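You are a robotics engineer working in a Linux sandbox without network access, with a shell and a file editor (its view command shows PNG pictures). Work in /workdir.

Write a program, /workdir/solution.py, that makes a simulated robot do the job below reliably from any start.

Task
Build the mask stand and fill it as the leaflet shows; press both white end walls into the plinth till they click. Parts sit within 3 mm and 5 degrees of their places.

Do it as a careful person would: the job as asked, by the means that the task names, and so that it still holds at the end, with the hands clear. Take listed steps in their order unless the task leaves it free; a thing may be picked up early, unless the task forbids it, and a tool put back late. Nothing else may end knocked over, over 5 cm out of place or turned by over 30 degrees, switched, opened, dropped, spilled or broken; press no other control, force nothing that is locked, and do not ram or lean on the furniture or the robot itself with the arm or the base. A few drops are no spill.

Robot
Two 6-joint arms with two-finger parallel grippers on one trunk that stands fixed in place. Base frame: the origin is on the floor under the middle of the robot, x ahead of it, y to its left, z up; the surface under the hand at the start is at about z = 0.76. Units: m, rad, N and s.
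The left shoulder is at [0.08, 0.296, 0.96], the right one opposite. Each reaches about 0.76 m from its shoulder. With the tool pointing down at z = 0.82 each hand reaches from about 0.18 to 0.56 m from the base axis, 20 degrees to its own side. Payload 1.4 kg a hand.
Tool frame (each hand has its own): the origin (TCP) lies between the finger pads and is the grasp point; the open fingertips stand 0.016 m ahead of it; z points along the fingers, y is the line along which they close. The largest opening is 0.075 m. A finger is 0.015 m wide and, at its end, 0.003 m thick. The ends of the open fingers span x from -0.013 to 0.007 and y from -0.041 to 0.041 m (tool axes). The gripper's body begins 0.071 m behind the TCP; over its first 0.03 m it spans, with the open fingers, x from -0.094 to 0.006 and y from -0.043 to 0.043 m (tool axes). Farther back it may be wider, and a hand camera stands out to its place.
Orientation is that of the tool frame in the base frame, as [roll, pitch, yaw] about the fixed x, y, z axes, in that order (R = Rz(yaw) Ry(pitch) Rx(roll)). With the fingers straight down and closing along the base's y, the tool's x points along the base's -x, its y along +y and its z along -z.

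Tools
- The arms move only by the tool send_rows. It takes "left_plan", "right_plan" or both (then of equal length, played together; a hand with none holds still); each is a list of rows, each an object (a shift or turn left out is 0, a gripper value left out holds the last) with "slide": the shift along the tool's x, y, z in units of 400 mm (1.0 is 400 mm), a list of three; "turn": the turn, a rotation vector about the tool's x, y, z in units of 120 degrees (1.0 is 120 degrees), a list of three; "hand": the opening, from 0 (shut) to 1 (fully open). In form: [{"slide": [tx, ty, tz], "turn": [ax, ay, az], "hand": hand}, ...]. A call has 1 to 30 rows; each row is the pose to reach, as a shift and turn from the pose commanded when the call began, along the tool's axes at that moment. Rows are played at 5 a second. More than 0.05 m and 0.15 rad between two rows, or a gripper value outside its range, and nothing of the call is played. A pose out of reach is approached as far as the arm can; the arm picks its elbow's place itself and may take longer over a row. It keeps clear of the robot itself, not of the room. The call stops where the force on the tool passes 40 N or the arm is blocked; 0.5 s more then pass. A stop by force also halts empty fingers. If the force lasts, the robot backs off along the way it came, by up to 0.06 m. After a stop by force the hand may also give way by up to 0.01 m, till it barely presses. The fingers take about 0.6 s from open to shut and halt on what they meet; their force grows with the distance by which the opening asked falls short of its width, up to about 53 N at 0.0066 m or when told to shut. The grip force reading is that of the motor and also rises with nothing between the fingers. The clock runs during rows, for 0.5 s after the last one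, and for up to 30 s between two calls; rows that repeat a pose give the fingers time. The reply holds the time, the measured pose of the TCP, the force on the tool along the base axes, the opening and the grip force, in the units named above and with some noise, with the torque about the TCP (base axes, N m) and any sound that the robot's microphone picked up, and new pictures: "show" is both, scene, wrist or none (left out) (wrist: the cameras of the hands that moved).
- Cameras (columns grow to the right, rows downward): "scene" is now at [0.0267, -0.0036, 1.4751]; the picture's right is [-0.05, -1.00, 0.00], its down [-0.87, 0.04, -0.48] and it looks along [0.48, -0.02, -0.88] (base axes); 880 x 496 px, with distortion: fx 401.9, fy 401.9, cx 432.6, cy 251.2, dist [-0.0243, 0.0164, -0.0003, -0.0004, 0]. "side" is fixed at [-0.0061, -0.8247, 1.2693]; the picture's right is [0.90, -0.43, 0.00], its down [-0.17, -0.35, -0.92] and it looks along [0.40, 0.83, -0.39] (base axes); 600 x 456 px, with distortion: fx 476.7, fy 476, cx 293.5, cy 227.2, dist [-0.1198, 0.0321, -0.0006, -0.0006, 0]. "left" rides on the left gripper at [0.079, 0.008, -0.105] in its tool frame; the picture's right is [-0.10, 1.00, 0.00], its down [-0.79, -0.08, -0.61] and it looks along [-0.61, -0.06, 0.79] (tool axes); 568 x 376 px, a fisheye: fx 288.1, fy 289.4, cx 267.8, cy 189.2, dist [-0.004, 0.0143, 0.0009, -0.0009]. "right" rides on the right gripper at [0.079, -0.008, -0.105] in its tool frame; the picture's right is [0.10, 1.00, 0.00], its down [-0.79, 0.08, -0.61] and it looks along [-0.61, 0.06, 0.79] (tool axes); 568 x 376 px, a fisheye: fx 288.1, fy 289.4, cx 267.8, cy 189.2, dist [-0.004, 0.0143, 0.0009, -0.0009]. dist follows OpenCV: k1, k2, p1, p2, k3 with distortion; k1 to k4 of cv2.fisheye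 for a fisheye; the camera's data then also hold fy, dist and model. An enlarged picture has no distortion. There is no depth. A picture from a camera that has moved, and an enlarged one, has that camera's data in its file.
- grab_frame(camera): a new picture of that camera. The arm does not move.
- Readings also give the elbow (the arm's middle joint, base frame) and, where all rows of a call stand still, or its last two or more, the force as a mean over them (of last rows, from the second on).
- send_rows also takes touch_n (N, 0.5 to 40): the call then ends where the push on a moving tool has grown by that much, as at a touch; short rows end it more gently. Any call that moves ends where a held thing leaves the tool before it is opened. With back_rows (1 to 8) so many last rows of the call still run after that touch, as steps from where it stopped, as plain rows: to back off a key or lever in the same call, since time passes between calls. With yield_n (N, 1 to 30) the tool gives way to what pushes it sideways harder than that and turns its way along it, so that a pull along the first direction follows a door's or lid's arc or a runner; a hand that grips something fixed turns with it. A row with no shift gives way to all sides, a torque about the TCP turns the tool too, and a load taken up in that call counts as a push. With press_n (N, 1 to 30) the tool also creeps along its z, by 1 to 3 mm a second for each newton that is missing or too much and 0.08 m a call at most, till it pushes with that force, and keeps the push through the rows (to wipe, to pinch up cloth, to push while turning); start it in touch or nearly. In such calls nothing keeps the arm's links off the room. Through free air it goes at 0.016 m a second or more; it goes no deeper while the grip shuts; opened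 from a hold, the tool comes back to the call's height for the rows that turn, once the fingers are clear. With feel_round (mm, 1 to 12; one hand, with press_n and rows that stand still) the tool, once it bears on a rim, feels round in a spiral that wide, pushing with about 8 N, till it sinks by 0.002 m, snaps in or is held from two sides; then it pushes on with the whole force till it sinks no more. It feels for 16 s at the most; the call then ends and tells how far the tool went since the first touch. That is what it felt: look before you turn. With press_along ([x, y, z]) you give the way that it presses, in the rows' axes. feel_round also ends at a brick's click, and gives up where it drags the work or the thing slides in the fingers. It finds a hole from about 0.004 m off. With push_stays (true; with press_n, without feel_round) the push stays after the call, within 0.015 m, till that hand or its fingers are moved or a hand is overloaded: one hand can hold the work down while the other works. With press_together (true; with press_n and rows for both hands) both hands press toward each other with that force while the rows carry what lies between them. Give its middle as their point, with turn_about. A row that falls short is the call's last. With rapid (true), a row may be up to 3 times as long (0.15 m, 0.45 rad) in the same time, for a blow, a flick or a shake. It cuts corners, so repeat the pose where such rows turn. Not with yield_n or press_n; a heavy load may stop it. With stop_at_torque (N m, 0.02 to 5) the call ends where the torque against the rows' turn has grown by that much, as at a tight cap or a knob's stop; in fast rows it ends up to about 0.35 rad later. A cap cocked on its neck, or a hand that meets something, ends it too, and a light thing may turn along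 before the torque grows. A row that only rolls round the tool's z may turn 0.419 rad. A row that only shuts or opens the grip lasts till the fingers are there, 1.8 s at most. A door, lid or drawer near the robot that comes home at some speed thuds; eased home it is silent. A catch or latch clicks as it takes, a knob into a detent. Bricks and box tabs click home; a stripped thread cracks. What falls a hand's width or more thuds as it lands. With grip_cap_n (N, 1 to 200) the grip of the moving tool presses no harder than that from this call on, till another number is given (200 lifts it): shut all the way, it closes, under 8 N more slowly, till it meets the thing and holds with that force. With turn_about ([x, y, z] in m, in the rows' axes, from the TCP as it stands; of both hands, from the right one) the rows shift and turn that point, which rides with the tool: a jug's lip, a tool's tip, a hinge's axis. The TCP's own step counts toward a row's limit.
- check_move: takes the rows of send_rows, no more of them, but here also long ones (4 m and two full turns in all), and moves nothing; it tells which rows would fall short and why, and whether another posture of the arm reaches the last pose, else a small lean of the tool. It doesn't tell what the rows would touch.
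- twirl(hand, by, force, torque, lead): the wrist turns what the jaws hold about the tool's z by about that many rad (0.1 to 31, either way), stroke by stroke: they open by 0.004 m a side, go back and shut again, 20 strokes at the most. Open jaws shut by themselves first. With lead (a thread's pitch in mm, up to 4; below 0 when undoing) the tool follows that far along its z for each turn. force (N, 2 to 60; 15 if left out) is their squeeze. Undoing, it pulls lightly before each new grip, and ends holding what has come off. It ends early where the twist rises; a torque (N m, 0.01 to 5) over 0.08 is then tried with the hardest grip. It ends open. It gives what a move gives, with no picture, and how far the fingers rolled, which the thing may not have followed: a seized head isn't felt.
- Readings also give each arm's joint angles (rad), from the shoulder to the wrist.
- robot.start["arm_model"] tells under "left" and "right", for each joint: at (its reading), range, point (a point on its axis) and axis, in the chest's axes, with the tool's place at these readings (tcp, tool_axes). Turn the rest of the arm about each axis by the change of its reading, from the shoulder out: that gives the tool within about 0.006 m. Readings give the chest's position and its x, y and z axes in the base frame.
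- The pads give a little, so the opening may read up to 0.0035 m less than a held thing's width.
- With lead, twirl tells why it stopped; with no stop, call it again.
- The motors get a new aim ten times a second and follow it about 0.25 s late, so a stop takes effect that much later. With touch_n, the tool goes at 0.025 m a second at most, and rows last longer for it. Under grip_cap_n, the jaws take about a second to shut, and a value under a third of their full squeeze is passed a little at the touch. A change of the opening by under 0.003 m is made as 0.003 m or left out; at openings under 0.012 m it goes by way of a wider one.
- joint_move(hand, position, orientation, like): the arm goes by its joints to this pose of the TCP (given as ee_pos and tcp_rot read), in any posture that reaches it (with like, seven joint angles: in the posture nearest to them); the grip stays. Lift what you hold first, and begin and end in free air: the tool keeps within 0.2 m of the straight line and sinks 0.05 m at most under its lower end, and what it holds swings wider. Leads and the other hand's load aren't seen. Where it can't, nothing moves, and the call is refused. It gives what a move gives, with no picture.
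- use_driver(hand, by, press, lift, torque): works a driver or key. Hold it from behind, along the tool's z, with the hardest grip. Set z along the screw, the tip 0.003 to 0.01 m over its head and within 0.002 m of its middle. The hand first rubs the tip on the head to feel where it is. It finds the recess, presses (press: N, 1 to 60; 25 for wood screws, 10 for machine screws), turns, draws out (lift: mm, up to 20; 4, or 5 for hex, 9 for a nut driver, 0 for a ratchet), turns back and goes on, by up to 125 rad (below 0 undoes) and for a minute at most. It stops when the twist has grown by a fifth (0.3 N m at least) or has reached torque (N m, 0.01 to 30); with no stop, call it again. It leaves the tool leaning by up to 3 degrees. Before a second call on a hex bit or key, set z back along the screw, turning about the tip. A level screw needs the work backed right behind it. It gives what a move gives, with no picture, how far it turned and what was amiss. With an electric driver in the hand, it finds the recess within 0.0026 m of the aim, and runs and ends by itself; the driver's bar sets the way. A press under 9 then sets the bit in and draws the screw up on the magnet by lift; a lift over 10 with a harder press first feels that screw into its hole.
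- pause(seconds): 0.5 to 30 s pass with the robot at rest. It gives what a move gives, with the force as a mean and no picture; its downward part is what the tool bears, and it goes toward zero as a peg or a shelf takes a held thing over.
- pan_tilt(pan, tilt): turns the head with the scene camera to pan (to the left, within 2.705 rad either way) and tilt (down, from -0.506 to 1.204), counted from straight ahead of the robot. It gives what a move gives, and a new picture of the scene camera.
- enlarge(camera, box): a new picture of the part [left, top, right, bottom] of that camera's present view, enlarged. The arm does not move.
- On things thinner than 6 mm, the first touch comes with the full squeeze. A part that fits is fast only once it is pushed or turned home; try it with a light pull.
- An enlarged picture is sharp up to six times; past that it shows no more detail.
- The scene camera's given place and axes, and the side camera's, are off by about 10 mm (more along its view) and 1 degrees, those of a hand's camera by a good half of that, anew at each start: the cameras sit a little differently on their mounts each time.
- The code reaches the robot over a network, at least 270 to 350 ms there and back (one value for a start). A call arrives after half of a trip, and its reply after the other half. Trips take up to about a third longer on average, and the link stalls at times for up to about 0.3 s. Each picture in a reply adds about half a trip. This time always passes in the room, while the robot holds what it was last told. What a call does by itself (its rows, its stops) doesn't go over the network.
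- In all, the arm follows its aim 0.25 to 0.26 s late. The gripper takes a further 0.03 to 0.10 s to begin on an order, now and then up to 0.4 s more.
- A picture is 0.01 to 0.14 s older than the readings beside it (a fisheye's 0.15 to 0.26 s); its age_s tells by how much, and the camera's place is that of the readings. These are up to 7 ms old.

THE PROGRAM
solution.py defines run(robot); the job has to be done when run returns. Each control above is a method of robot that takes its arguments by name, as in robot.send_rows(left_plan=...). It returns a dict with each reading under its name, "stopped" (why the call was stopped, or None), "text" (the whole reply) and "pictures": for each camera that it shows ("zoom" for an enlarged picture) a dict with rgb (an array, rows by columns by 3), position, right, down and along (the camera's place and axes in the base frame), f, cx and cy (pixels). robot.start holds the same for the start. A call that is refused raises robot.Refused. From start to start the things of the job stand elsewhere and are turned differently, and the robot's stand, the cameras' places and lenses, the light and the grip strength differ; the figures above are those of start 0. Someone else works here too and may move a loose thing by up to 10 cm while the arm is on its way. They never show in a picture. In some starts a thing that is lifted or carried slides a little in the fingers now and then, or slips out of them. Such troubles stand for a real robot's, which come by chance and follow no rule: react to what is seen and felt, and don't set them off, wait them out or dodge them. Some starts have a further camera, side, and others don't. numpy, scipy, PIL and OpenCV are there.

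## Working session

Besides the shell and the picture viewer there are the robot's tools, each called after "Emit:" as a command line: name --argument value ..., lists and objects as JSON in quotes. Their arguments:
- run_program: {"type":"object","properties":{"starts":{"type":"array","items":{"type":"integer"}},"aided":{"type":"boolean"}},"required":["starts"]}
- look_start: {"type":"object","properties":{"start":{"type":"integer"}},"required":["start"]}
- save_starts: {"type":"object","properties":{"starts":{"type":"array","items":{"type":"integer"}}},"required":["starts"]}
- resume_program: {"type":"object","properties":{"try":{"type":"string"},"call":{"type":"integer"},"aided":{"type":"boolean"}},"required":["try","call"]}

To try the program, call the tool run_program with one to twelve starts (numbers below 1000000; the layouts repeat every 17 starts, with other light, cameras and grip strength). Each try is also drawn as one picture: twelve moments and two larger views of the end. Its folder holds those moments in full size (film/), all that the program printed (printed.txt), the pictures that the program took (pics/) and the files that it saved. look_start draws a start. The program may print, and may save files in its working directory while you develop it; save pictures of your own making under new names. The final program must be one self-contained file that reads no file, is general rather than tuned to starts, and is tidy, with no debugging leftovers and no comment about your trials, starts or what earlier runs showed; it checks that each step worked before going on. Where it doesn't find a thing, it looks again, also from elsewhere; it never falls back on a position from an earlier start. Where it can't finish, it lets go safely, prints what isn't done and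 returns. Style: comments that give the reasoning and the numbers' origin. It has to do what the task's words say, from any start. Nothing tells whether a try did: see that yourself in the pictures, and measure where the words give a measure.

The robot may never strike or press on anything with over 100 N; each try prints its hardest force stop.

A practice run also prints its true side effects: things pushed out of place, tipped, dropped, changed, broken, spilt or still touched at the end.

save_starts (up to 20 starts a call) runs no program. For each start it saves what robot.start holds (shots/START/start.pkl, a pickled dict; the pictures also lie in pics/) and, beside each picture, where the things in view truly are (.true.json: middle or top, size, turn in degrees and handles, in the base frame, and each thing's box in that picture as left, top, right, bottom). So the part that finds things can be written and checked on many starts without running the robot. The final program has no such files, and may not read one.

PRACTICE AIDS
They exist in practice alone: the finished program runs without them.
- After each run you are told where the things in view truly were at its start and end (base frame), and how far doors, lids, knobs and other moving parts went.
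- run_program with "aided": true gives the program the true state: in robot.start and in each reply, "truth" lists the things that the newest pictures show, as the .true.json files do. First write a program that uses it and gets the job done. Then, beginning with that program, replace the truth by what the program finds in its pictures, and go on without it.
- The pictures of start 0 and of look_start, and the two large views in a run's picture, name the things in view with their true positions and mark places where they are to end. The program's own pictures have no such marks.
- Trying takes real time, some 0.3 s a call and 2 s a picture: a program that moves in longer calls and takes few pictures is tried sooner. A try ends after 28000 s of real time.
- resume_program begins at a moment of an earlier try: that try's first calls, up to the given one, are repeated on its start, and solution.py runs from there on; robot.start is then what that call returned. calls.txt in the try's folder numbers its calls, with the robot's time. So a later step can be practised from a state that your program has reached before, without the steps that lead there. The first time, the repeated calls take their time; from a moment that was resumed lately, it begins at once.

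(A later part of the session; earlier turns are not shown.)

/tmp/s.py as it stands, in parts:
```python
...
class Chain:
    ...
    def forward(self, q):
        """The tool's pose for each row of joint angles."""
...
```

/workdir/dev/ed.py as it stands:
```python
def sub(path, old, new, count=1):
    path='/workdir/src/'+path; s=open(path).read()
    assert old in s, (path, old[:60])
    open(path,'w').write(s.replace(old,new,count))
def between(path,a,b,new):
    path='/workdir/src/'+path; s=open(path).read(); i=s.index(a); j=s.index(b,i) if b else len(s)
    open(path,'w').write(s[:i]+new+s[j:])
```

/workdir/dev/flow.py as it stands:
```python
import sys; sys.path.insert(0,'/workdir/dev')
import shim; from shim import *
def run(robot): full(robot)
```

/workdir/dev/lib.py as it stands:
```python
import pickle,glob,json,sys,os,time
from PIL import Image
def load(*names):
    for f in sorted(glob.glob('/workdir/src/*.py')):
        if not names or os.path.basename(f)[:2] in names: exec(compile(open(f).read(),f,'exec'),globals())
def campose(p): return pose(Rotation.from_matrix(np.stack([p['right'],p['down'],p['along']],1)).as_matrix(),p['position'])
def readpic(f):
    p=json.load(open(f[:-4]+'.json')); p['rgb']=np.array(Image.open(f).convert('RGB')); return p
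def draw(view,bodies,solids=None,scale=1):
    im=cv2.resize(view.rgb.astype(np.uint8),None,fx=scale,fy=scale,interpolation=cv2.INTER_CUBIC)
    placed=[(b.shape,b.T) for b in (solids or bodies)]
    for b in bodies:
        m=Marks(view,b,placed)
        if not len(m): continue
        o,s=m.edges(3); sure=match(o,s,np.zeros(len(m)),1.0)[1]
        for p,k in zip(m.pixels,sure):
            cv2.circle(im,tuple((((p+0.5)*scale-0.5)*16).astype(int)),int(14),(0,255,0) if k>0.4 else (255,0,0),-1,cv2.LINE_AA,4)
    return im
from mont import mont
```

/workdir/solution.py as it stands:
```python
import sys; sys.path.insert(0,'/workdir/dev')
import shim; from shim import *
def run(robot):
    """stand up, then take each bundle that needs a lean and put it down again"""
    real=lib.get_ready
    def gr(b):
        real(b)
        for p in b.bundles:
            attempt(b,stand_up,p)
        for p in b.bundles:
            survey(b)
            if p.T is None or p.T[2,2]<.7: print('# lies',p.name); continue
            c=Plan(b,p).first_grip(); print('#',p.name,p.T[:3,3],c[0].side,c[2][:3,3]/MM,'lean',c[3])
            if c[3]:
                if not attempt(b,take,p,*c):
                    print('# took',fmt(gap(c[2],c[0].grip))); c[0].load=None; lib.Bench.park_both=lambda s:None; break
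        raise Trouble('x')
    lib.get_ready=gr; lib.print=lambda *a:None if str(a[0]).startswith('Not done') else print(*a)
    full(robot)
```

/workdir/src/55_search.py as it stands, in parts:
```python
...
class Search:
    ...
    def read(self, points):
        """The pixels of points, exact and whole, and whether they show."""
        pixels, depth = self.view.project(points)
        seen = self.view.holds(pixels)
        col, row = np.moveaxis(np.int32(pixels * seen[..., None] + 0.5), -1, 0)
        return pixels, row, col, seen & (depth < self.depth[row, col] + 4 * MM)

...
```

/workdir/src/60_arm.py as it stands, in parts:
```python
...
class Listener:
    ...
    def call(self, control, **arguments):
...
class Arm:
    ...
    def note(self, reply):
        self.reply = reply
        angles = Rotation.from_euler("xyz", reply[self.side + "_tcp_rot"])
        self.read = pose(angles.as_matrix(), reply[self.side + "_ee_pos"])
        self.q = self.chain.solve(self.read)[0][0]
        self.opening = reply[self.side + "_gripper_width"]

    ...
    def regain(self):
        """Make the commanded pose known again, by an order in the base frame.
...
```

```bash
cd /workdir/dev; python3 - <<'E'
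from ed import *
between('60_arm.py','    def regain','    def follow','''    def regain(self):
        """Make the commanded pose known again, by an order in the base frame.
        That is refused next to the other arm; the guess has to do there."""
        q = np.clip(self.q + self.sag, *(self.chain.limits + [0.02, -0.02]).T)
        T = self.chain.forward(q)[0]
        angles = Rotation.from_matrix(T[:3, :3]).as_euler("xyz")
        with suppress(Trouble):
            self.note(self.robot.call(
                "joint_move", hand=self.side, position=T[:3, 3].tolist(),
                orientation=angles.tolist(), like=np.insert(q, 2, 0).tolist()))
            self.adrift = bool(self.reply["stopped"])
            self.order = self.read if self.adrift else T

''')
E
cp flow.py ../solution.py
```

```text
(no output)
```

Emit:
run_program --starts '[103,104,105,108,109,111,112,113,115,116,117,134]'

```text
start 103: the program crashed; ended at 55 s after 11 calls; force stops 0; side effects: none; picture: runs/044_start103/film.png
truly, at the start (base frame, m): green panel middle [0.3, 0.217, 0.794], turned -90.0 degrees; orange panel middle [0.355, 0.217, 0.8], turned -90.0 degrees; blue panel middle [0.41, 0.217, 0.806], turned -90.0 degrees; yellow mask bundle middle [0.477, 0.263, 0.813], turned -106.0 degrees; blue mask bundle middle [0.546, 0.246, 0.817], turned 93.0 degrees; header rail middle [0.526, -0.02, 0.793], turned -120.0 degrees; grooved end wall middle [0.355, -0.21, 0.836], turned -90.0 degrees; grooved end wall middle [0.355, -0.295, 0.836], turned -90.0 degrees; mask stand plinth middle [0.375, -0.03, 0.782], turned -90.0 degrees; grey parts board middle [0.415, -0.02, 0.773], turned -90.0 degrees; wet wipe pack middle [0.334, 0.488, 0.785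], turned -40.0 degrees; travel wipe sachet middle [0.353, 0.538, 0.815], turned -78.0 degrees; wet wipe pack middle [0.502, 0.509, 0.836], turned -7.0 degrees; wet wipe pack middle [0.414, 0.559, 0.785], turned -37.0 degrees; wet wipe pack middle [0.608, 0.462, 0.785], turned -4.0 degrees; wet wipe pack middle [0.592, 0.565, 0.876], turned -87.0 degrees
truly, at the end (base frame, m): green panel middle [0.3, 0.217, 0.794], turned -90.0 degrees; orange panel middle [0.355, 0.217, 0.8], turned -90.0 degrees; blue panel middle [0.41, 0.217, 0.806], turned -90.0 degrees; yellow mask bundle middle [0.477, 0.263, 0.813], turned -106.0 degrees; blue mask bundle middle [0.546, 0.246, 0.817], turned 93.0 degrees; header rail middle [0.526, -0.02, 0.793], turned -120.0 degrees; grooved end wall middle [0.355, -0.21, 0.836], turned -90.0 degrees; grooved end wall middle [0.355, -0.295, 0.836], turned -90.0 degrees; mask stand plinth middle [0.375, -0.03, 0.782], turned -90.0 degrees; grey parts board middle [0.415, -0.02, 0.773], turned -90.0 degrees; kitchen scale tare button middle [0.554, -0.555, 0.779], slid to -0.0 (shut 0.0, open 0.002); wet wipe pack middle [0.334, 0.488, 0.785], turned -40.0 degrees; packing card middle [0.5, -0.71, 0.76], turned -86.0 degrees; kitchen scale middle [0.64, -0.5, 0.769], turned -90.0 degrees
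truly, parts that move: kitchen scale tare button slides from 0 (shut) to 2 (open) mm: -0 at the start, -0 to -0 on the way, -0 at the end
# end t=53 real=137 calls=11

start 104: the program crashed; ended at 52 s after 10 calls; force stops 0; side effects: none; picture: runs/044_start104/film.png
truly, at the start (base frame, m): green panel middle [0.35, 0.267, 0.794], turned -90.0 degrees; orange panel middle [0.405, 0.267, 0.8], turned -90.0 degrees; blue panel middle [0.46, 0.267, 0.806], turned -90.0 degrees; yellow mask bundle middle [0.617, 0.044, 0.813], turned 60.0 degrees; blue mask bundle middle [0.603, 0.323, 0.817], turned -112.0 degrees; header rail middle [0.509, -0.284, 0.793], turned -179.0 degrees; grooved end wall middle [0.405, -0.16, 0.836], turned -90.0 degrees; grooved end wall middle [0.405, -0.245, 0.836], turned -90.0 degrees; mask stand plinth middle [0.425, 0.02, 0.782], turned -90.0 degrees; wet wipe pack middle [0.384, 0.538, 0.785], turned -40.0 degrees; grey parts board middle [0.465, 0.03, 0.773], turned -90.0 degrees; kitchen scale tare button middle [0.604, -0.505, 0.779], slid to -0.0 (shut 0.0, open 0.002); travel wipe sachet middle [0.403, 0.588, 0.815], turned -78.0 degrees; wet wipe pack middle [0.552, 0.559, 0.836], turned -7.0 degrees; packing card middle [0.55, -0.66, 0.76], turned -86.0 degrees; wet wipe pack middle [0.464, 0.609, 0.785], turned -37.0 degrees
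truly, at the end (base frame, m): green panel middle [0.35, 0.267, 0.794], turned -90.0 degrees; orange panel middle [0.405, 0.267, 0.8], turned -90.0 degrees; blue panel middle [0.46, 0.267, 0.806], turned -90.0 degrees; yellow mask bundle middle [0.617, 0.044, 0.813], turned 60.0 degrees; blue mask bundle middle [0.603, 0.323, 0.817], turned -112.0 degrees; header rail middle [0.509, -0.284, 0.793], turned -179.0 degrees; grooved end wall middle [0.405, -0.16, 0.836], turned -90.0 degrees; grooved end wall middle [0.405, -0.245, 0.836], turned -90.0 degrees; mask stand plinth middle [0.425, 0.02, 0.782], turned -90.0 degrees; grey parts board middle [0.465, 0.03, 0.773], turned -90.0 degrees; kitchen scale tare button middle [0.604, -0.505, 0.779], slid to -0.0 (shut 0.0, open 0.002); wet wipe pack middle [0.384, 0.538, 0.785], turned -40.0 degrees; packing card middle [0.55, -0.66, 0.76], turned -86.0 degrees
truly, parts that move: kitchen scale tare button slides from 0 (shut) to 2 (open) mm: -0 at the start, -0 to -0 on the way, -0 at the end
# end t=50 real=141 calls=10

start 105: the program crashed; ended at 55 s after 11 calls; force stops 0; side effects: none; picture: runs/044_start105/film.png
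truly, at the start (base frame, m): green panel middle [0.3, 0.267, 0.794], turned -90.0 degrees; orange panel middle [0.355, 0.267, 0.8], turned -90.0 degrees; blue panel middle [0.41, 0.267, 0.806], turned -90.0 degrees; yellow mask bundle middle [0.495, 0.056, 0.813], turned 75.0 degrees; blue mask bundle middle [0.558, 0.324, 0.817], turned -98.0 degrees; header rail middle [0.606, -0.063, 0.766], turned 85.0 degrees; grooved end wall middle [0.355, -0.16, 0.836], turned -90.0 degrees; grooved end wall middle [0.355, -0.245, 0.836], turned -90.0 degrees; mask stand plinth middle [0.375, 0.02, 0.782], turned -90.0 degrees; grey parts board middle [0.415, 0.03, 0.773], turned -90.0 degrees; wet wipe pack middle [0.334, 0.538, 0.785], turned -40.0 degrees; travel wipe sachet middle [0.353, 0.588, 0.815], turned -78.0 degrees; wet wipe pack middle [0.502, 0.559, 0.836], turned -7.0 degrees; wet wipe pack middle [0.414, 0.609, 0.785], turned -37.0 degrees
truly, at the end (base frame, m): green panel middle [0.3, 0.267, 0.794], turned -90.0 degrees; orange panel middle [0.355, 0.267, 0.8], turned -90.0 degrees; blue panel middle [0.41, 0.267, 0.806], turned -90.0 degrees; yellow mask bundle middle [0.495, 0.056, 0.813], turned 75.0 degrees; blue mask bundle middle [0.558, 0.324, 0.817], turned -98.0 degrees; header rail middle [0.606, -0.063, 0.766], turned 85.0 degrees; grooved end wall middle [0.355, -0.16, 0.836], turned -90.0 degrees; grooved end wall middle [0.355, -0.245, 0.836], turned -90.0 degrees; mask stand plinth middle [0.375, 0.02, 0.782], turned -90.0 degrees; grey parts board middle [0.415, 0.03, 0.773], turned -90.0 degrees; kitchen scale tare button middle [0.554, -0.505, 0.779], slid to -0.0 (shut 0.0, open 0.002); packing card middle [0.5, -0.66, 0.76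], turned -86.0 degrees; wet wipe pack middle [0.334, 0.538, 0.785], turned -40.0 degrees; kitchen scale middle [0.64, -0.45, 0.769], turned -90.0 degrees
truly, parts that move: kitchen scale tare button slides from 0 (shut) to 2 (open) mm: -0 at the start, -0 to -0 on the way, -0 at the end
# end t=53 real=137 calls=11

start 108: the program crashed; ended at 55 s after 11 calls; force stops 0; side effects: none; picture: runs/044_start108/film.png
truly, at the start (base frame, m): green panel middle [0.35, 0.217, 0.794], turned -90.0 degrees; orange panel middle [0.405, 0.217, 0.8], turned -90.0 degrees; blue panel middle [0.46, 0.217, 0.806], turned -90.0 degrees; yellow mask bundle middle [0.527, 0.175, 0.813], turned 85.0 degrees; blue mask bundle middle [0.587, 0.215, 0.817], turned -90.0 degrees; header rail middle [0.553, -0.051, 0.793], turned -86.0 degrees; grooved end wall middle [0.405, -0.21, 0.836], turned -90.0 degrees; grooved end wall middle [0.405, -0.295, 0.836], turned -90.0 degrees; mask stand plinth middle [0.425, -0.03, 0.782], turned -90.0 degrees; grey parts board middle [0.465, -0.02, 0.773], turned -90.0 degrees; wet wipe pack middle [0.384, 0.488, 0.785], turned -40.0 degrees; travel wipe sachet middle [0.403, 0.538, 0.815], turned -78.0 degrees; wet wipe pack middle [0.552, 0.509, 0.836], turned -7.0 degrees; wet wipe pack middle [0.464, 0.559, 0.785], turned -37.0 degrees
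truly, at the end (base frame, m): green panel middle [0.35, 0.217, 0.794], turned -90.0 degrees; orange panel middle [0.405, 0.217, 0.8], turned -90.0 degrees; blue panel middle [0.46, 0.217, 0.806], turned -90.0 degrees; yellow mask bundle middle [0.527, 0.175, 0.813], turned 85.0 degrees; blue mask bundle middle [0.587, 0.215, 0.817], turned -90.0 degrees; header rail middle [0.553, -0.051, 0.793], turned -86.0 degrees; grooved end wall middle [0.405, -0.21, 0.836], turned -90.0 degrees; grooved end wall middle [0.405, -0.295, 0.836], turned -90.0 degrees; mask stand plinth middle [0.425, -0.03, 0.782], turned -90.0 degrees; grey parts board middle [0.465, -0.02, 0.773], turned -90.0 degrees; wet wipe pack middle [0.384, 0.488, 0.785], turned -40.0 degrees; kitchen scale tare button middle [0.604, -0.555, 0.779], slid to -0.0 (shut 0.0, open 0.002); travel wipe sachet middle [0.403, 0.538, 0.815], turned -78.0 degrees
truly, parts that move: kitchen scale tare button slides from 0 (shut) to 2 (open) mm: -0 at the start, -0 to -0 on the way, -0 at the end
# end t=52 real=149 calls=11

start 109: the program crashed; ended at 53 s after 11 calls; force stops 0; side effects: none; picture: runs/044_start109/film.png
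truly, at the start (base frame, m): green panel middle [0.25, 0.218, 0.794], turned -90.0 degrees; orange panel middle [0.305, 0.218, 0.8], turned -90.0 degrees; blue panel middle [0.36, 0.217, 0.806], turned -90.0 degrees; yellow mask bundle middle [0.468, -0.076, 0.813], turned -137.0 degrees; blue mask bundle middle [0.503, 0.2, 0.817], turned 50.0 degrees; header rail middle [0.36, -0.337, 0.793], turned 177.0 degrees; grooved end wall middle [0.306, -0.21, 0.836], turned -90.0 degrees; grooved end wall middle [0.333, -0.294, 0.836], turned -89.0 degrees; mask stand plinth middle [0.325, -0.03, 0.782], turned -90.0 degrees; grey parts board middle [0.365, -0.02, 0.773], turned -90.0 degrees; wet wipe pack middle [0.284, 0.488, 0.785], turned -40.0 degrees; wet wipe pack middle [0.452, 0.509, 0.836], turned -7.0 degrees; travel wipe sachet middle [0.303, 0.538, 0.815], turned -78.0 degrees; wet wipe pack middle [0.558, 0.462, 0.785], turned -4.0 degrees; wet wipe pack middle [0.364, 0.559, 0.785], turned -37.0 degrees; wet wipe pack middle [0.542, 0.565, 0.876], turned -88.0 degrees
truly, at the end (base frame, m): green panel middle [0.25, 0.218, 0.794], turned -90.0 degrees; orange panel middle [0.305, 0.218, 0.8], turned -90.0 degrees; blue panel middle [0.36, 0.217, 0.806], turned -90.0 degrees; yellow mask bundle middle [0.468, -0.076, 0.813], turned -137.0 degrees; blue mask bundle middle [0.503, 0.2, 0.817], turned 50.0 degrees; header rail middle [0.36, -0.337, 0.793], turned 177.0 degrees; grooved end wall middle [0.306, -0.21, 0.836], turned -90.0 degrees; grooved end wall middle [0.333, -0.294, 0.836], turned -89.0 degrees; mask stand plinth middle [0.325, -0.03, 0.782], turned -90.0 degrees; grey parts board middle [0.365, -0.02, 0.773], turned -90.0 degrees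; kitchen scale tare button middle [0.504, -0.555, 0.779], slid to -0.0 (shut 0.0, open 0.002); packing card middle [0.45, -0.71, 0.76], turned -86.0 degrees; kitchen scale middle [0.59, -0.5, 0.769], turned -90.0 degrees; wet wipe pack middle [0.284, 0.488, 0.785], turned -40.0 degrees
truly, parts that move: kitchen scale tare button slides from 0 (shut) to 2 (open) mm: -0 at the start, -0 to -0 on the way, -0 at the end
# end t=50 real=112 calls=11

start 111: the program crashed; ended at 43 s after 9 calls; force stops 0; side effects: none; picture: runs/044_start111/film.png
truly, at the start (base frame, m): green panel middle [0.35, 0.117, 0.794], turned -90.0 degrees; orange panel middle [0.405, 0.117, 0.8], turned -90.0 degrees; blue panel middle [0.46, 0.117, 0.806], turned -90.0 degrees; yellow mask bundle middle [0.603, -0.12, 0.813], turned 92.0 degrees; blue mask bundle middle [0.612, 0.089, 0.817], turned 71.0 degrees; header rail middle [0.541, -0.28, 0.793], turned -94.0 degrees; grooved end wall middle [0.405, -0.31, 0.836], turned -90.0 degrees; grooved end wall middle [0.405, -0.395, 0.836], turned -90.0 degrees; travel wipe sachet middle [0.403, 0.438, 0.815], turned -78.0 degrees; wet wipe pack middle [0.384, 0.388, 0.785], turned -40.0 degrees; mask stand plinth middle [0.425, -0.13, 0.782], turned -90.0 degrees; travel wipe sachet middle [0.333, 0.566, 0.766], turned -126.0 degrees; travel wipe sachet middle [0.353, 0.597, 0.778], turned -114.0 degrees; wet wipe pack middle [0.464, 0.459, 0.785], turned -37.0 degrees; grey parts board middle [0.465, -0.12, 0.773], turned -90.0 degrees; wet wipe pack middle [0.552, 0.409, 0.836], turned -7.0 degrees
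truly, at the end (base frame, m): green panel middle [0.35, 0.117, 0.794], turned -90.0 degrees; orange panel middle [0.405, 0.117, 0.8], turned -90.0 degrees; blue panel middle [0.46, 0.117, 0.806], turned -90.0 degrees; yellow mask bundle middle [0.603, -0.12, 0.813], turned 92.0 degrees; blue mask bundle middle [0.612, 0.089, 0.817], turned 71.0 degrees; header rail middle [0.541, -0.28, 0.793], turned -94.0 degrees; grooved end wall middle [0.405, -0.31, 0.836], turned -90.0 degrees; grooved end wall middle [0.405, -0.395, 0.836], turned -90.0 degrees; mask stand plinth middle [0.425, -0.13, 0.782], turned -90.0 degrees; grey parts board middle [0.465, -0.12, 0.773], turned -90.0 degrees; wet wipe pack middle [0.384, 0.388, 0.785], turned -40.0 degrees; travel wipe sachet middle [0.403, 0.438, 0.815], turned -78.0 degrees; wet wipe pack middle [0.552, 0.409, 0.836], turned -7.0 degrees
# end t=41 real=79 calls=9

start 112: the program crashed; ended at 53 s after 11 calls; force stops 0; side effects: none; picture: runs/044_start112/film.png
truly, at the start (base frame, m): green panel middle [0.35, 0.167, 0.794], turned -90.0 degrees; orange panel middle [0.405, 0.167, 0.8], turned -90.0 degrees; blue panel middle [0.46, 0.167, 0.806], turned -90.0 degrees; yellow mask bundle middle [0.523, 0.165, 0.813], turned -90.0 degrees; blue mask bundle middle [0.611, 0.063, 0.817], turned 93.0 degrees; header rail middle [0.325, -0.274, 0.793], turned -92.0 degrees; grooved end wall middle [0.405, -0.26, 0.836], turned -90.0 degrees; grooved end wall middle [0.405, -0.345, 0.836], turned -90.0 degrees; mask stand plinth middle [0.425, -0.08, 0.782], turned -90.0 degrees; grey parts board middle [0.465, -0.07, 0.773], turned -90.0 degrees; wet wipe pack middle [0.384,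 0.438, 0.785], turned -40.0 degrees; travel wipe sachet middle [0.403, 0.488, 0.815], turned -78.0 degrees; wet wipe pack middle [0.552, 0.459, 0.836], turned -7.0 degrees; wet wipe pack middle [0.464, 0.509, 0.785], turned -37.0 degrees
truly, at the end (base frame, m): green panel middle [0.35, 0.167, 0.794], turned -90.0 degrees; orange panel middle [0.405, 0.167, 0.8], turned -90.0 degrees; blue panel middle [0.46, 0.167, 0.806], turned -90.0 degrees; yellow mask bundle middle [0.523, 0.165, 0.813], turned -90.0 degrees; blue mask bundle middle [0.611, 0.063, 0.817], turned 93.0 degrees; header rail middle [0.325, -0.274, 0.793], turned -92.0 degrees; grooved end wall middle [0.405, -0.26, 0.836], turned -90.0 degrees; grooved end wall middle [0.405, -0.345, 0.836], turned -90.0 degrees; mask stand plinth middle [0.425, -0.08, 0.782], turned -90.0 degrees; grey parts board middle [0.465, -0.07, 0.773], turned -90.0 degrees; wet wipe pack middle [0.384, 0.438, 0.785], turned -40.0 degrees; travel wipe sachet middle [0.403, 0.488, 0.815], turned -78.0 degrees; kitchen scale tare button middle [0.604, -0.605, 0.779], slid to -0.0 (shut 0.0, open 0.002); wet wipe pack middle [0.552, 0.459, 0.836], turned -7.0 degrees
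truly, parts that move: kitchen scale tare button slides from 0 (shut) to 2 (open) mm: -0 at the start, -0 to -0 on the way, -0 at the end
# end t=51 real=111 calls=11

start 113: the program crashed; ended at 45 s after 8 calls; force stops 0; side effects: none; picture: runs/044_start113/film.png
truly, at the start (base frame, m): green panel middle [0.4, 0.168, 0.794], turned -90.0 degrees; orange panel middle [0.455, 0.168, 0.8], turned -90.0 degrees; blue panel middle [0.51, 0.168, 0.806], turned -90.0 degrees; yellow mask bundle middle [0.576, 0.219, 0.813], turned 97.0 degrees; blue mask bundle middle [0.637, 0.165, 0.817], turned -90.0 degrees; header rail middle [0.698, -0.184, 0.773], turned 106.0 degrees; grooved end wall middle [0.455, -0.26, 0.836], turned -90.0 degrees; grooved end wall middle [0.455, -0.345, 0.836], turned -90.0 degrees; wet wipe pack middle [0.434, 0.438, 0.785], turned -40.0 degrees; mask stand plinth middle [0.475, -0.08, 0.782], turned -90.0 degrees; travel wipe sachet middle [0.453, 0.488, 0.815], turned -78.0 degrees; grey parts board middle [0.515, -0.07, 0.773], turned -90.0 degrees
truly, at the end (base frame, m): green panel middle [0.4, 0.168, 0.794], turned -90.0 degrees; orange panel middle [0.455, 0.168, 0.8], turned -90.0 degrees; blue panel middle [0.51, 0.168, 0.806], turned -90.0 degrees; yellow mask bundle middle [0.576, 0.219, 0.813], turned 97.0 degrees; blue mask bundle middle [0.637, 0.165, 0.817], turned -90.0 degrees; header rail middle [0.698, -0.184, 0.773], turned 106.0 degrees; grooved end wall middle [0.455, -0.26, 0.836], turned -90.0 degrees; grooved end wall middle [0.455, -0.345, 0.836], turned -90.0 degrees; mask stand plinth middle [0.475, -0.08, 0.782], turned -90.0 degrees; grey parts board middle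 [0.515, -0.07, 0.773], turned -90.0 degrees; wet wipe pack middle [0.434, 0.438, 0.785], turned -40.0 degrees; travel wipe sachet middle [0.453, 0.488, 0.815], turned -78.0 degrees
# end t=43 real=119 calls=8

start 115: the program crashed; ended at 52 s after 11 calls; force stops 0; side effects: none; picture: runs/044_start115/film.png
truly, at the start (base frame, m): green panel middle [0.25, 0.267, 0.794], turned -90.0 degrees; orange panel middle [0.305, 0.267, 0.8], turned -90.0 degrees; blue panel middle [0.36, 0.267, 0.806], turned -90.0 degrees; yellow mask bundle middle [0.447, 0.244, 0.813], turned 69.0 degrees; blue mask bundle middle [0.57, 0.271, 0.79], turned 87.0 degrees; header rail middle [0.413, -0.248, 0.793], turned 92.0 degrees; grooved end wall middle [0.305, -0.16, 0.836], turned -90.0 degrees; grooved end wall middle [0.305, -0.245, 0.836], turned -90.0 degrees; mask stand plinth middle [0.325, 0.02, 0.782], turned -90.0 degrees; grey parts board middle [0.365, 0.03, 0.773], turned -90.0 degrees; wet wipe pack middle [0.284, 0.538, 0.785], turned -40.0 degrees; wet wipe pack middle [0.452, 0.559, 0.836], turned -7.0 degrees; travel wipe sachet middle [0.303, 0.588, 0.815], turned -78.0 degrees; wet wipe pack middle [0.558, 0.512, 0.785], turned -4.0 degrees; wet wipe pack middle [0.364, 0.609, 0.785], turned -37.0 degrees; mask stand leaflet middle [0.694, 0.043, 0.893], turned -91.0 degrees
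truly, at the end (base frame, m): green panel middle [0.25, 0.267, 0.794], turned -90.0 degrees; orange panel middle [0.305, 0.267, 0.8], turned -90.0 degrees; blue panel middle [0.36, 0.267, 0.806], turned -90.0 degrees; yellow mask bundle middle [0.447, 0.244, 0.813], turned 69.0 degrees; blue mask bundle middle [0.57, 0.271, 0.79], turned 87.0 degrees; header rail middle [0.413, -0.248, 0.793], turned 92.0 degrees; grooved end wall middle [0.305, -0.16, 0.836], turned -90.0 degrees; grooved end wall middle [0.305, -0.245, 0.836], turned -90.0 degrees; mask stand plinth middle [0.325, 0.02, 0.782], turned -90.0 degrees; grey parts board middle [0.365, 0.03, 0.773], turned -90.0 degrees; kitchen scale tare button middle [0.504, -0.505, 0.779], slid to -0.0 (shut 0.0, open 0.002); packing card middle [0.45, -0.66, 0.76], turned -86.0 degrees; kitchen scale middle [0.59, -0.45, 0.769], turned -90.0 degrees; wet wipe pack middle [0.284, 0.538, 0.785], turned -40.0 degrees
truly, parts that move: kitchen scale tare button slides from 0 (shut) to 2 (open) mm: -0 at the start, -0 to -0 on the way, -0 at the end
# end t=50 real=102 calls=11

start 116: the program crashed; ended at 55 s after 11 calls; force stops 0; side effects: none; picture: runs/044_start116/film.png
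truly, at the start (base frame, m): green panel middle [0.25, 0.218, 0.794], turned -90.0 degrees; orange panel middle [0.305, 0.217, 0.8], turned -90.0 degrees; blue panel middle [0.36, 0.217, 0.806], turned -90.0 degrees; yellow mask bundle middle [0.5, 0.268, 0.813], turned 83.0 degrees; blue mask bundle middle [0.489, 0.08, 0.817], turned 75.0 degrees; header rail middle [0.409, -0.333, 0.793], turned -85.0 degrees; grooved end wall middle [0.305, -0.21, 0.836], turned -90.0 degrees; grooved end wall middle [0.333, -0.294, 0.836], turned -89.0 degrees; mask stand plinth middle [0.325, -0.03, 0.782], turned -90.0 degrees; grey parts board middle [0.365, -0.02, 0.773], turned -90.0 degrees; wet wipe pack middle [0.284, 0.488, 0.785], turned -40.0 degrees; wet wipe pack middle [0.452, 0.509, 0.836], turned -7.0 degrees; travel wipe sachet middle [0.303, 0.538, 0.815], turned -78.0 degrees
truly, at the end (base frame, m): green panel middle [0.25, 0.218, 0.794], turned -90.0 degrees; orange panel middle [0.305, 0.217, 0.8], turned -90.0 degrees; blue panel middle [0.36, 0.217, 0.806], turned -90.0 degrees; yellow mask bundle middle [0.5, 0.268, 0.813], turned 83.0 degrees; blue mask bundle middle [0.489, 0.08, 0.817], turned 75.0 degrees; header rail middle [0.409, -0.333, 0.793], turned -85.0 degrees; grooved end wall middle [0.305, -0.21, 0.836], turned -90.0 degrees; grooved end wall middle [0.333, -0.294, 0.836], turned -89.0 degrees; mask stand plinth middle [0.325, -0.03, 0.782], turned -90.0 degrees; grey parts board middle [0.365, -0.02, 0.773], turned -90.0 degrees; kitchen scale tare button middle [0.504, -0.555, 0.779], slid to -0.0 (shut 0.0, open 0.002); packing card middle [0.45, -0.71, 0.76], turned -86.0 degrees; wet wipe pack middle [0.284, 0.488, 0.785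], turned -40.0 degrees; kitchen scale middle [0.59, -0.5, 0.769], turned -90.0 degrees; travel wipe sachet middle [0.303, 0.538, 0.815], turned -78.0 degrees
truly, parts that move: kitchen scale tare button slides from 0 (shut) to 2 (open) mm: -0 at the start, -0 to -0 on the way, -0 at the end
# end t=53 real=146 calls=11

start 117: the program crashed; ended at 51 s after 9 calls; force stops 0; side effects: none; picture: runs/044_start117/film.png
truly, at the start (base frame, m): green panel middle [0.4, 0.317, 0.794], turned -90.0 degrees; orange panel middle [0.455, 0.317, 0.8], turned -90.0 degrees; blue panel middle [0.51, 0.317, 0.806], turned -90.0 degrees; yellow mask bundle middle [0.708, 0.13, 0.789], turned -90.0 degrees; blue mask bundle middle [0.654, 0.405, 0.817], turned -85.0 degrees; header rail middle [0.535, -0.258, 0.793], turned -14.0 degrees; grooved end wall middle [0.455, -0.11, 0.836], turned -90.0 degrees; grooved end wall middle [0.455, -0.195, 0.836], turned -90.0 degrees; mask stand plinth middle [0.475, 0.07, 0.782], turned -90.0 degrees; wet wipe pack middle [0.434, 0.588, 0.785], turned -40.0 degrees; grey parts board middle [0.515, 0.08, 0.773], turned -90.0 degrees; kitchen scale tare button middle [0.654, -0.455, 0.779], slid to -0.0 (shut 0.0, open 0.002); travel wipe sachet middle [0.453, 0.638, 0.815], turned -78.0 degrees; packing card middle [0.6, -0.61, 0.76], turned -86.0 degrees
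truly, at the end (base frame, m): green panel middle [0.4, 0.317, 0.794], turned -90.0 degrees; orange panel middle [0.455, 0.317, 0.8], turned -90.0 degrees; blue panel middle [0.51, 0.317, 0.806], turned -90.0 degrees; yellow mask bundle middle [0.708, 0.13, 0.789], turned -90.0 degrees; blue mask bundle middle [0.654, 0.405, 0.817], turned -85.0 degrees; header rail middle [0.535, -0.258, 0.793], turned -14.0 degrees; grooved end wall middle [0.455, -0.11, 0.836], turned -90.0 degrees; grooved end wall middle [0.455, -0.195, 0.836], turned -90.0 degrees; mask stand plinth middle [0.475, 0.07, 0.782], turned -90.0 degrees; grey parts board middle [0.515, 0.08, 0.773], turned -90.0 degrees; wet wipe pack middle [0.434, 0.588, 0.785], turned -40.0 degrees
truly, parts that move: kitchen scale tare button slides from 0 (shut) to 2 (open) mm: -0 at the start, -0 to -0 on the way, -0 at the end
# end t=49 real=138 calls=9

start 134: the program crashed; ended at 49 s after 9 calls; force stops 0; side effects: none; picture: runs/044_start134/film.png
truly, at the start (base frame, m): green panel middle [0.4, 0.317, 0.794], turned -90.0 degrees; orange panel middle [0.455, 0.317, 0.8], turned -90.0 degrees; blue panel middle [0.51, 0.317, 0.806], turned -90.0 degrees; yellow mask bundle middle [0.708, 0.13, 0.789], turned -90.0 degrees; blue mask bundle middle [0.654, 0.405, 0.817], turned -85.0 degrees; header rail middle [0.535, -0.258, 0.793], turned -14.0 degrees; grooved end wall middle [0.455, -0.11, 0.836], turned -90.0 degrees; grooved end wall middle [0.455, -0.195, 0.836], turned -90.0 degrees; wet wipe pack middle [0.434, 0.588, 0.785], turned -40.0 degrees; travel wipe sachet middle [0.453, 0.638, 0.815], turned -78.0 degrees; mask stand plinth middle [0.475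, 0.07, 0.782], turned -90.0 degrees; grey parts board middle [0.515, 0.08, 0.773], turned -90.0 degrees; kitchen scale tare button middle [0.654, -0.455, 0.779], slid to -0.0 (shut 0.0, open 0.002); packing card middle [0.6, -0.61, 0.76], turned -86.0 degrees; wet wipe pack middle [0.602, 0.609, 0.836], turned -7.0 degrees; wet wipe pack middle [0.514, 0.659, 0.785], turned -37.0 degrees
truly, at the end (base frame, m): green panel middle [0.4, 0.317, 0.794], turned -90.0 degrees; orange panel middle [0.455, 0.317, 0.8], turned -90.0 degrees; blue panel middle [0.51, 0.317, 0.806], turned -90.0 degrees; yellow mask bundle middle [0.708, 0.13, 0.789], turned -90.0 degrees; blue mask bundle middle [0.654, 0.405, 0.817], turned -85.0 degrees; header rail middle [0.535, -0.258, 0.793], turned -14.0 degrees; grooved end wall middle [0.455, -0.11, 0.836], turned -90.0 degrees; grooved end wall middle [0.455, -0.195, 0.836], turned -90.0 degrees; mask stand plinth middle [0.475, 0.07, 0.782], turned -90.0 degrees; grey parts board middle [0.515, 0.08, 0.773], turned -90.0 degrees; wet wipe pack middle [0.434, 0.588, 0.785], turned -40.0 degrees
truly, parts that move: kitchen scale tare button slides from 0 (shut) to 2 (open) mm: -0 at the start, -0 to -0 on the way, -0 at the end
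# end t=47 real=134 calls=9
```

```bash
cd /workdir; tail -20 runs/044_start103/printed.txt; cat dev/shim.py; cat dev/flow.py; wc -l src/*.py
```

```text
# end t=53 real=137 calls=11
"""Development harness: recorder, checkpoints, overlays."""
import sys; sys.path.insert(0,'/workdir/dev')
import lib; lib.load()
from lib import *
import layouts
np.set_printoptions(precision=2,suppress=True,linewidth=200)
class Rec:
    def __init__(s,robot,n=0): s._r=robot; s.start=robot.start; s.Refused=robot.Refused; s.n=n; s.last=robot.start; s.truth=None
    def __getattr__(s,name):
        if name.startswith('_'): raise AttributeError(name)
        def f(**kw):
            s.n+=1; r=getattr(s._r,name)(**kw); s.last=r if 'time' in r else s.last
            if r.get('truth'): s.truth=r['truth']
            for l in r['text'].split('\n'):
                if any(w in l.lower() for w in('sound','click','thud','stopped','slid','heard')): print(f'  [{s.n}] {l[:200]}')
            return r
        return f
class P(pickle.Pickler):
    def persistent_id(s,o): return 'robot' if isinstance(o,Rec) else None
def save(bench,name):
    with open(f'cp_{name}.pkl','wb') as f: P(f).dump((bench,bench.robot.controls.n))
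    print('checkpoint',name,'call',bench.robot.controls.n)
def restore(path,rec=None):
    if rec is None:
        class R: start=pickle.load(open('/workdir/shots/0/start.pkl','rb')); Refused=Exception
        rec=Rec(R())
    class U(pickle.Unpickler):
        def persistent_load(s,i): return rec
    b,n=U(open(path,'rb')).load()
    rec.n=n
    for t in [b.board,b.blocks,b.plinth,b.leaflet]+b.parts:
        w=t.name.split(); t.shape={'board':BOARD,'blocks':BLOCKS,'plinth':PLINTH,'leaflet':LEAFLET,'wall':WALL,'rail':RAIL,'panel':PANELS.get(w[0]),'bundle':BUNDLES.get(w[0])}[w[-1]]
    return b
def fmt(g): return '[%s | %s]'%(' '.join('%.1f'%x for x in g[:3]/MM),' '.join('%.1f'%x for x in g[3:]/DEG))
def overlay(fit,name):
    ims=[]
    for v in dict.fromkeys(m.view for m in fit.marks):
        im=np.ascontiguousarray(v.rgb.astype(np.uint8))
        for m,s in zip(fit.marks,fit.sure):
            if m.view is v:
                for p,k in zip(m.pixels,s): cv2.circle(im,tuple((p*16).astype(int)),13,(0,255,0) if k>.4 else (255,0,0),-1,cv2.LINE_AA,4)
        ims.append(im)
    if ims:
        h=max(i.shape[0] for i in ims); Image.fromarray(np.hstack([np.pad(i,((0,h-i.shape[0]),(0,0),(0,0))) for i in ims])).save(name+'.jpg',quality=88)
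_look=Bench.look
def look(self,arm,*a,**k):
    before=arm.hand; g0=arm.grip; t=time.process_time(); fit=_look(self,arm,*a,**k); n=self.robot.controls.n
    overlay(fit,'o%03d'%n)
    with open('looks.txt','a') as t: print(n,arm.side[0],'%d %.2f'%fit.support(),int(bool(arm.load)),*('%.5f'%x for x in np.r_[arm.q,(arm.camera.T@inverse(arm.mount))[:3].ravel()]),file=t)
    sup=' '.join('%s:%d/%.2f'%(b.name.replace(' ','')[:7],*fit.support(b)) for b in fit.free if b.shape is not None)
    extra=''
    if arm.load and fit.H is not None:
        i=6*fit.free.index(arm.load); extra=' grip'+fmt(gap(g0,arm.grip))+' sd'+fmt(np.sqrt(np.diag(np.linalg.inv(fit.H)))[i:i+6])
    print(f'  [{n}] look {arm.side[0]} d{fmt(gap(before,arm.hand))} all:%d/%.2f'%fit.support(),sup,extra,'%.1fs'%(time.process_time()-t))
    return fit
Bench.look=look
_shows=lib.shows
def shows(fit,thing,*a):
    if sys._getframe(1).f_code.co_name=='size_up':
        rec=sys._getframe(1).f_locals['bench'].robot.controls; overlay(fit,'u%03d'%rec.n)
        for t in rec.truth or []:
            if t['name'].startswith(thing.name.split()[0]) and 'bundle' in t['name']: print('truth',t['tilt'],t['centre'],'mine %.1f'%np.degrees(np.arccos(thing.T[2,2])),apply(thing.T,thing.shape.middle)/MM)
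    return _shows(fit,thing,*a)
lib.shows=shows
def traced(name):
    real=getattr(Arm,name)
    def f(self,q,*a,**k):
        q0=self.q.copy()
        try: return real(self,q,*a,**k)
        finally:
            e=gap(self.chain.forward(q[-1])[0],self.chain.forward(self.q)[0])
            with open('trace.txt','a') as t: print(self.robot.controls.n,self.side[0],name[0]+('' if k.get('free',True) else '!'),'q',self.q,'move',((q[-1]-q0)*1e3).round().astype(int),'err',((self.q-q[-1])*1e3).round().astype(int),'sag',(self.sag*1e3).round().astype(int),fmt(e),('foot '+fmt(np.r_[self.load.T[:3,3]*1,0,0,0])) if self.load else '',file=t)
    setattr(Arm,name,f)
traced('follow'); traced('creep')
def from_truth(b,start):
    L=layouts.layout(start%17)
    b.board.T=L['board']; b.blocks.local=np.eye(4); b.plinth.T=L['plinth']; b.walls[0].T=L['wall 1']; b.walls[1].T=L['wall 2']; b.rail.T=L['rail']
    for p in b.panels+b.bundles: p.T=L[p.name]
    b.leaflet.T=L['board']@at(*{0:(.255,-.06),5:(.245,-.02),12:(.245,-.04),13:(.25,.013),15:(.24,-.036),16:(.25,-.08)}.get(start%17,(.25,-.06)),-.0105)@spin(Y,LEAFLET_LEAN)
def start_no(): return int(os.getcwd().split('start')[-1].split('_')[0])
def boot(robot):
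    robot=Rec(robot); b=Bench(robot); from_truth(b,start_no()); b.leaflet.T=None
    for a in b.arms: b.park(a)
    v=b.head_view(apply(b.board.T,[[-.16,-.36,0],[-.16,.36,0],[.3,.4,.1],[.3,-.4,0]]))
    Fit([v],b.things,b.things,[b.head],[Prior(b.head,b.head.T,10,1)],200); f=Fit([v],b.things,b.things,[b.head],[Prior(b.head,b.head.T,2,.3)],50); overlay(f,'head')
    for a,y in ((b.left,.08),(b.right,-.1)):
        H=shifted(b.plinth.T@spin(Y,-25*DEG)@DOWN,[-.08,y,.19]); b.travel(a,H,.075)
        v=b.hand_view(a); m=a.mount; print('mount',b.calibrate_mount(a,v),fmt(gap(m,a.mount)))
        b.look(a,[b.plinth])
        if a is b.left: b.park(a)
    return b
def brief(n=3000):
    """keep the console short; everything goes to log.txt"""
    import builtins; f=open('log.txt','w'); real=builtins.print
    def p(*a,**k):
        real(*a,file=f,flush=True)
        if a and str(a[0]).startswith(('#','Not ')): real(*[str(x)[:90] for x in a])
    builtins.print=p
def begin(robot):
    """fresh boot, or the checkpoint named in dev/resume.txt when resumed"""
    brief()
    if robot.start['time']==0: return boot(robot)
    return restore('/workdir/runs/'+open('/workdir/dev/resume.txt').read().strip(),Rec(robot))
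def full(robot):
    """the real run(), logged; a resumed try goes on from the checkpoint in dev/resume.txt"""
    brief(); rec=Rec(robot); real=lib.survey; t0=time.time()
    def survey(b):
        save(b,'%03d'%rec.n); print('== t=%.0f'%rec.last['time'],[p.name for p in b.parts if not p.carrier][:1]); real(b)
    lib.survey=survey
    if robot.start['time']>0:
        b=restore('/workdir/runs/'+open('/workdir/dev/resume.txt').read().strip(),rec); b.panels[1].mouth=.106; lib.Bench.__init__=lambda s,r:s.__dict__.update(b.__dict__); lib.get_ready=lambda b:None
    try: lib.run(rec)
    finally: print('# end t=%.0f real=%.0f calls=%d'%(rec.last['time'],time.time()-t0,rec.n))
import sys; sys.path.insert(0,'/workdir/dev')
import shim; from shim import *
def run(robot): full(robot)
   110 src/10_geometry.py
    84 src/20_kinematics.py
   145 src/30_shapes.py
    51 src/35_parts.py
   243 src/40_vision.py
    81 src/50_clearance.py
   244 src/55_search.py
   244 src/60_arm.py
   126 src/65_route.py
   270 src/70_bench.py
   249 src/80_grips.py
   119 src/85_survey.py
   334 src/87_fingertips.py
   371 src/90_steps.py
    76 src/99_run.py
  2747 total
```

```bash
cd /workdir; ls runs/044_start103; cat runs/044_start103/log.txt | tail; cat runs/044_start103/calls.txt | tail -5; cat runs/044_start103/*.txt | tail -30
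```

```text
calls.txt
film
film.png
log.txt
looks.txt
o011.jpg
pics
printed.txt
solution.py
trace.txt
  File "/workdir/src/85_survey.py", line 76, in get_ready
    bench.look(arm, [bench.plinth])
    ~~~~~~~~~~^^^^^^^^^^^^^^^^^^^^^

  File "/workdir/dev/shim.py", line 54, in look
    print(f'  [{n}] look {arm.side[0]} d{fmt(gap(before,arm.hand))} all:%d/%.2f'%fit.support(),sup,extra,'%.1fs'%(time.process_time()-t))
                                                                                                                  ~~~~~~~~~~~~~~~~~~~^~

TypeError: unsupported operand type(s) for -: 'float' and '_io.TextIOWrapper'

7 23.9 s enlarge
8 51.7 s send_rows
9 53.0 s send_rows
10 53.3 s enlarge
11 54.6 s enlarge

  File "solution.py", line 3, in run
    def run(robot): full(robot)
                    ~~~~^^^^^^^

  File "/workdir/dev/shim.py", line 112, in full
    try: lib.run(rec)
         ~~~~~~~^^^^^

  File "/workdir/src/99_run.py", line 62, in run
    build(bench)
    ~~~~~^^^^^^^

  File "/workdir/src/99_run.py", line 35, in build
    get_ready(bench)
    ~~~~~~~~~^^^^^^^

  File "/workdir/src/85_survey.py", line 76, in get_ready
    bench.look(arm, [bench.plinth])
    ~~~~~~~~~~^^^^^^^^^^^^^^^^^^^^^

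  File "/workdir/dev/shim.py", line 54, in look
    print(f'  [{n}] look {arm.side[0]} d{fmt(gap(before,arm.hand))} all:%d/%.2f'%fit.support(),sup,extra,'%.1fs'%(time.process_time()-t))
                                                                                                                  ~~~~~~~~~~~~~~~~~~~^~

TypeError: unsupported operand type(s) for -: 'float' and '_io.TextIOWrapper'

# end t=53 real=137 calls=11
```

```bash
cd /workdir/dev; python3 - <<'E'
s=open('shim.py').read()
s=s.replace("with open('looks.txt','a') as t: print(n,","with open('looks.txt','a') as lf: print(n,").replace(".ravel()]),file=t)",".ravel()]),file=lf)")
open('shim.py','w').write(s)
E
grep -n "looks.txt" shim.py; python3 build.py /tmp/single.py; python3 -m py_compile /tmp/single.py && wc /tmp/single.py; cat build.py ev.sh
```

```text
49:    with open('looks.txt','a') as lf: print(n,arm.side[0],'%d %.2f'%fit.support(),int(bool(arm.load)),*('%.5f'%x for x in np.r_[arm.q,(arm.camera.T@inverse(arm.mount))[:3].ravel()]),file=lf)
2726 lines
  2725  16367 127967 /tmp/single.py
"""python3 dev/build.py [out]: one file from src; lines that are bare debug prints are dropped"""
import glob,re,sys
s=''.join(open(f).read() for f in sorted(glob.glob('/workdir/src/*.py')))
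s=re.sub(r'(?m)^ *print\("[a-z]+", .*\n','',s)
open(sys.argv[1] if len(sys.argv)>1 else '/workdir/solution.py','w').write(s)
print(len(s.split('\n')),'lines')
#!/bin/bash
# events of a run, on one line
for r in "$@"; do echo "--- $r"; grep -v "^[0-9]\|\] look\|^cand\|checkpoint\|^touch\|^push" /workdir/runs/$r/log.txt | python3 -c "
import sys,re
o=[]
for l in sys.stdin:
    l=' '.join(l.split())
    v=[float(x) for x in re.findall(r'-?\d[\d.]*',l)]
    if l.startswith(('dip','in ')): l='%s%.0f'%(l[0],min(v[2],v[5]) if l[0]=='d' else max(v[2],v[5]))
    if l.startswith('stage'): l='s%.0f/%.0f'%((v[4]+v[7])/2,v[1])
    if l=='drop 0': continue
    if l.startswith('seat'): l='S(%.2f: %.1f %.1f %.1f|%.1f)'%(*v[1:5],max(map(abs,v[5:])))
    l=l.replace('heard: ','').replace('; the commanded pose is now the measured one','').replace('== t=','\n ').replace(\"'\",'')
    if 'trouble' in l and 'was stopped' in l: continue
    o.append(l)
print(' '.join(o))" | cut -c1-${W:-400}; done
```

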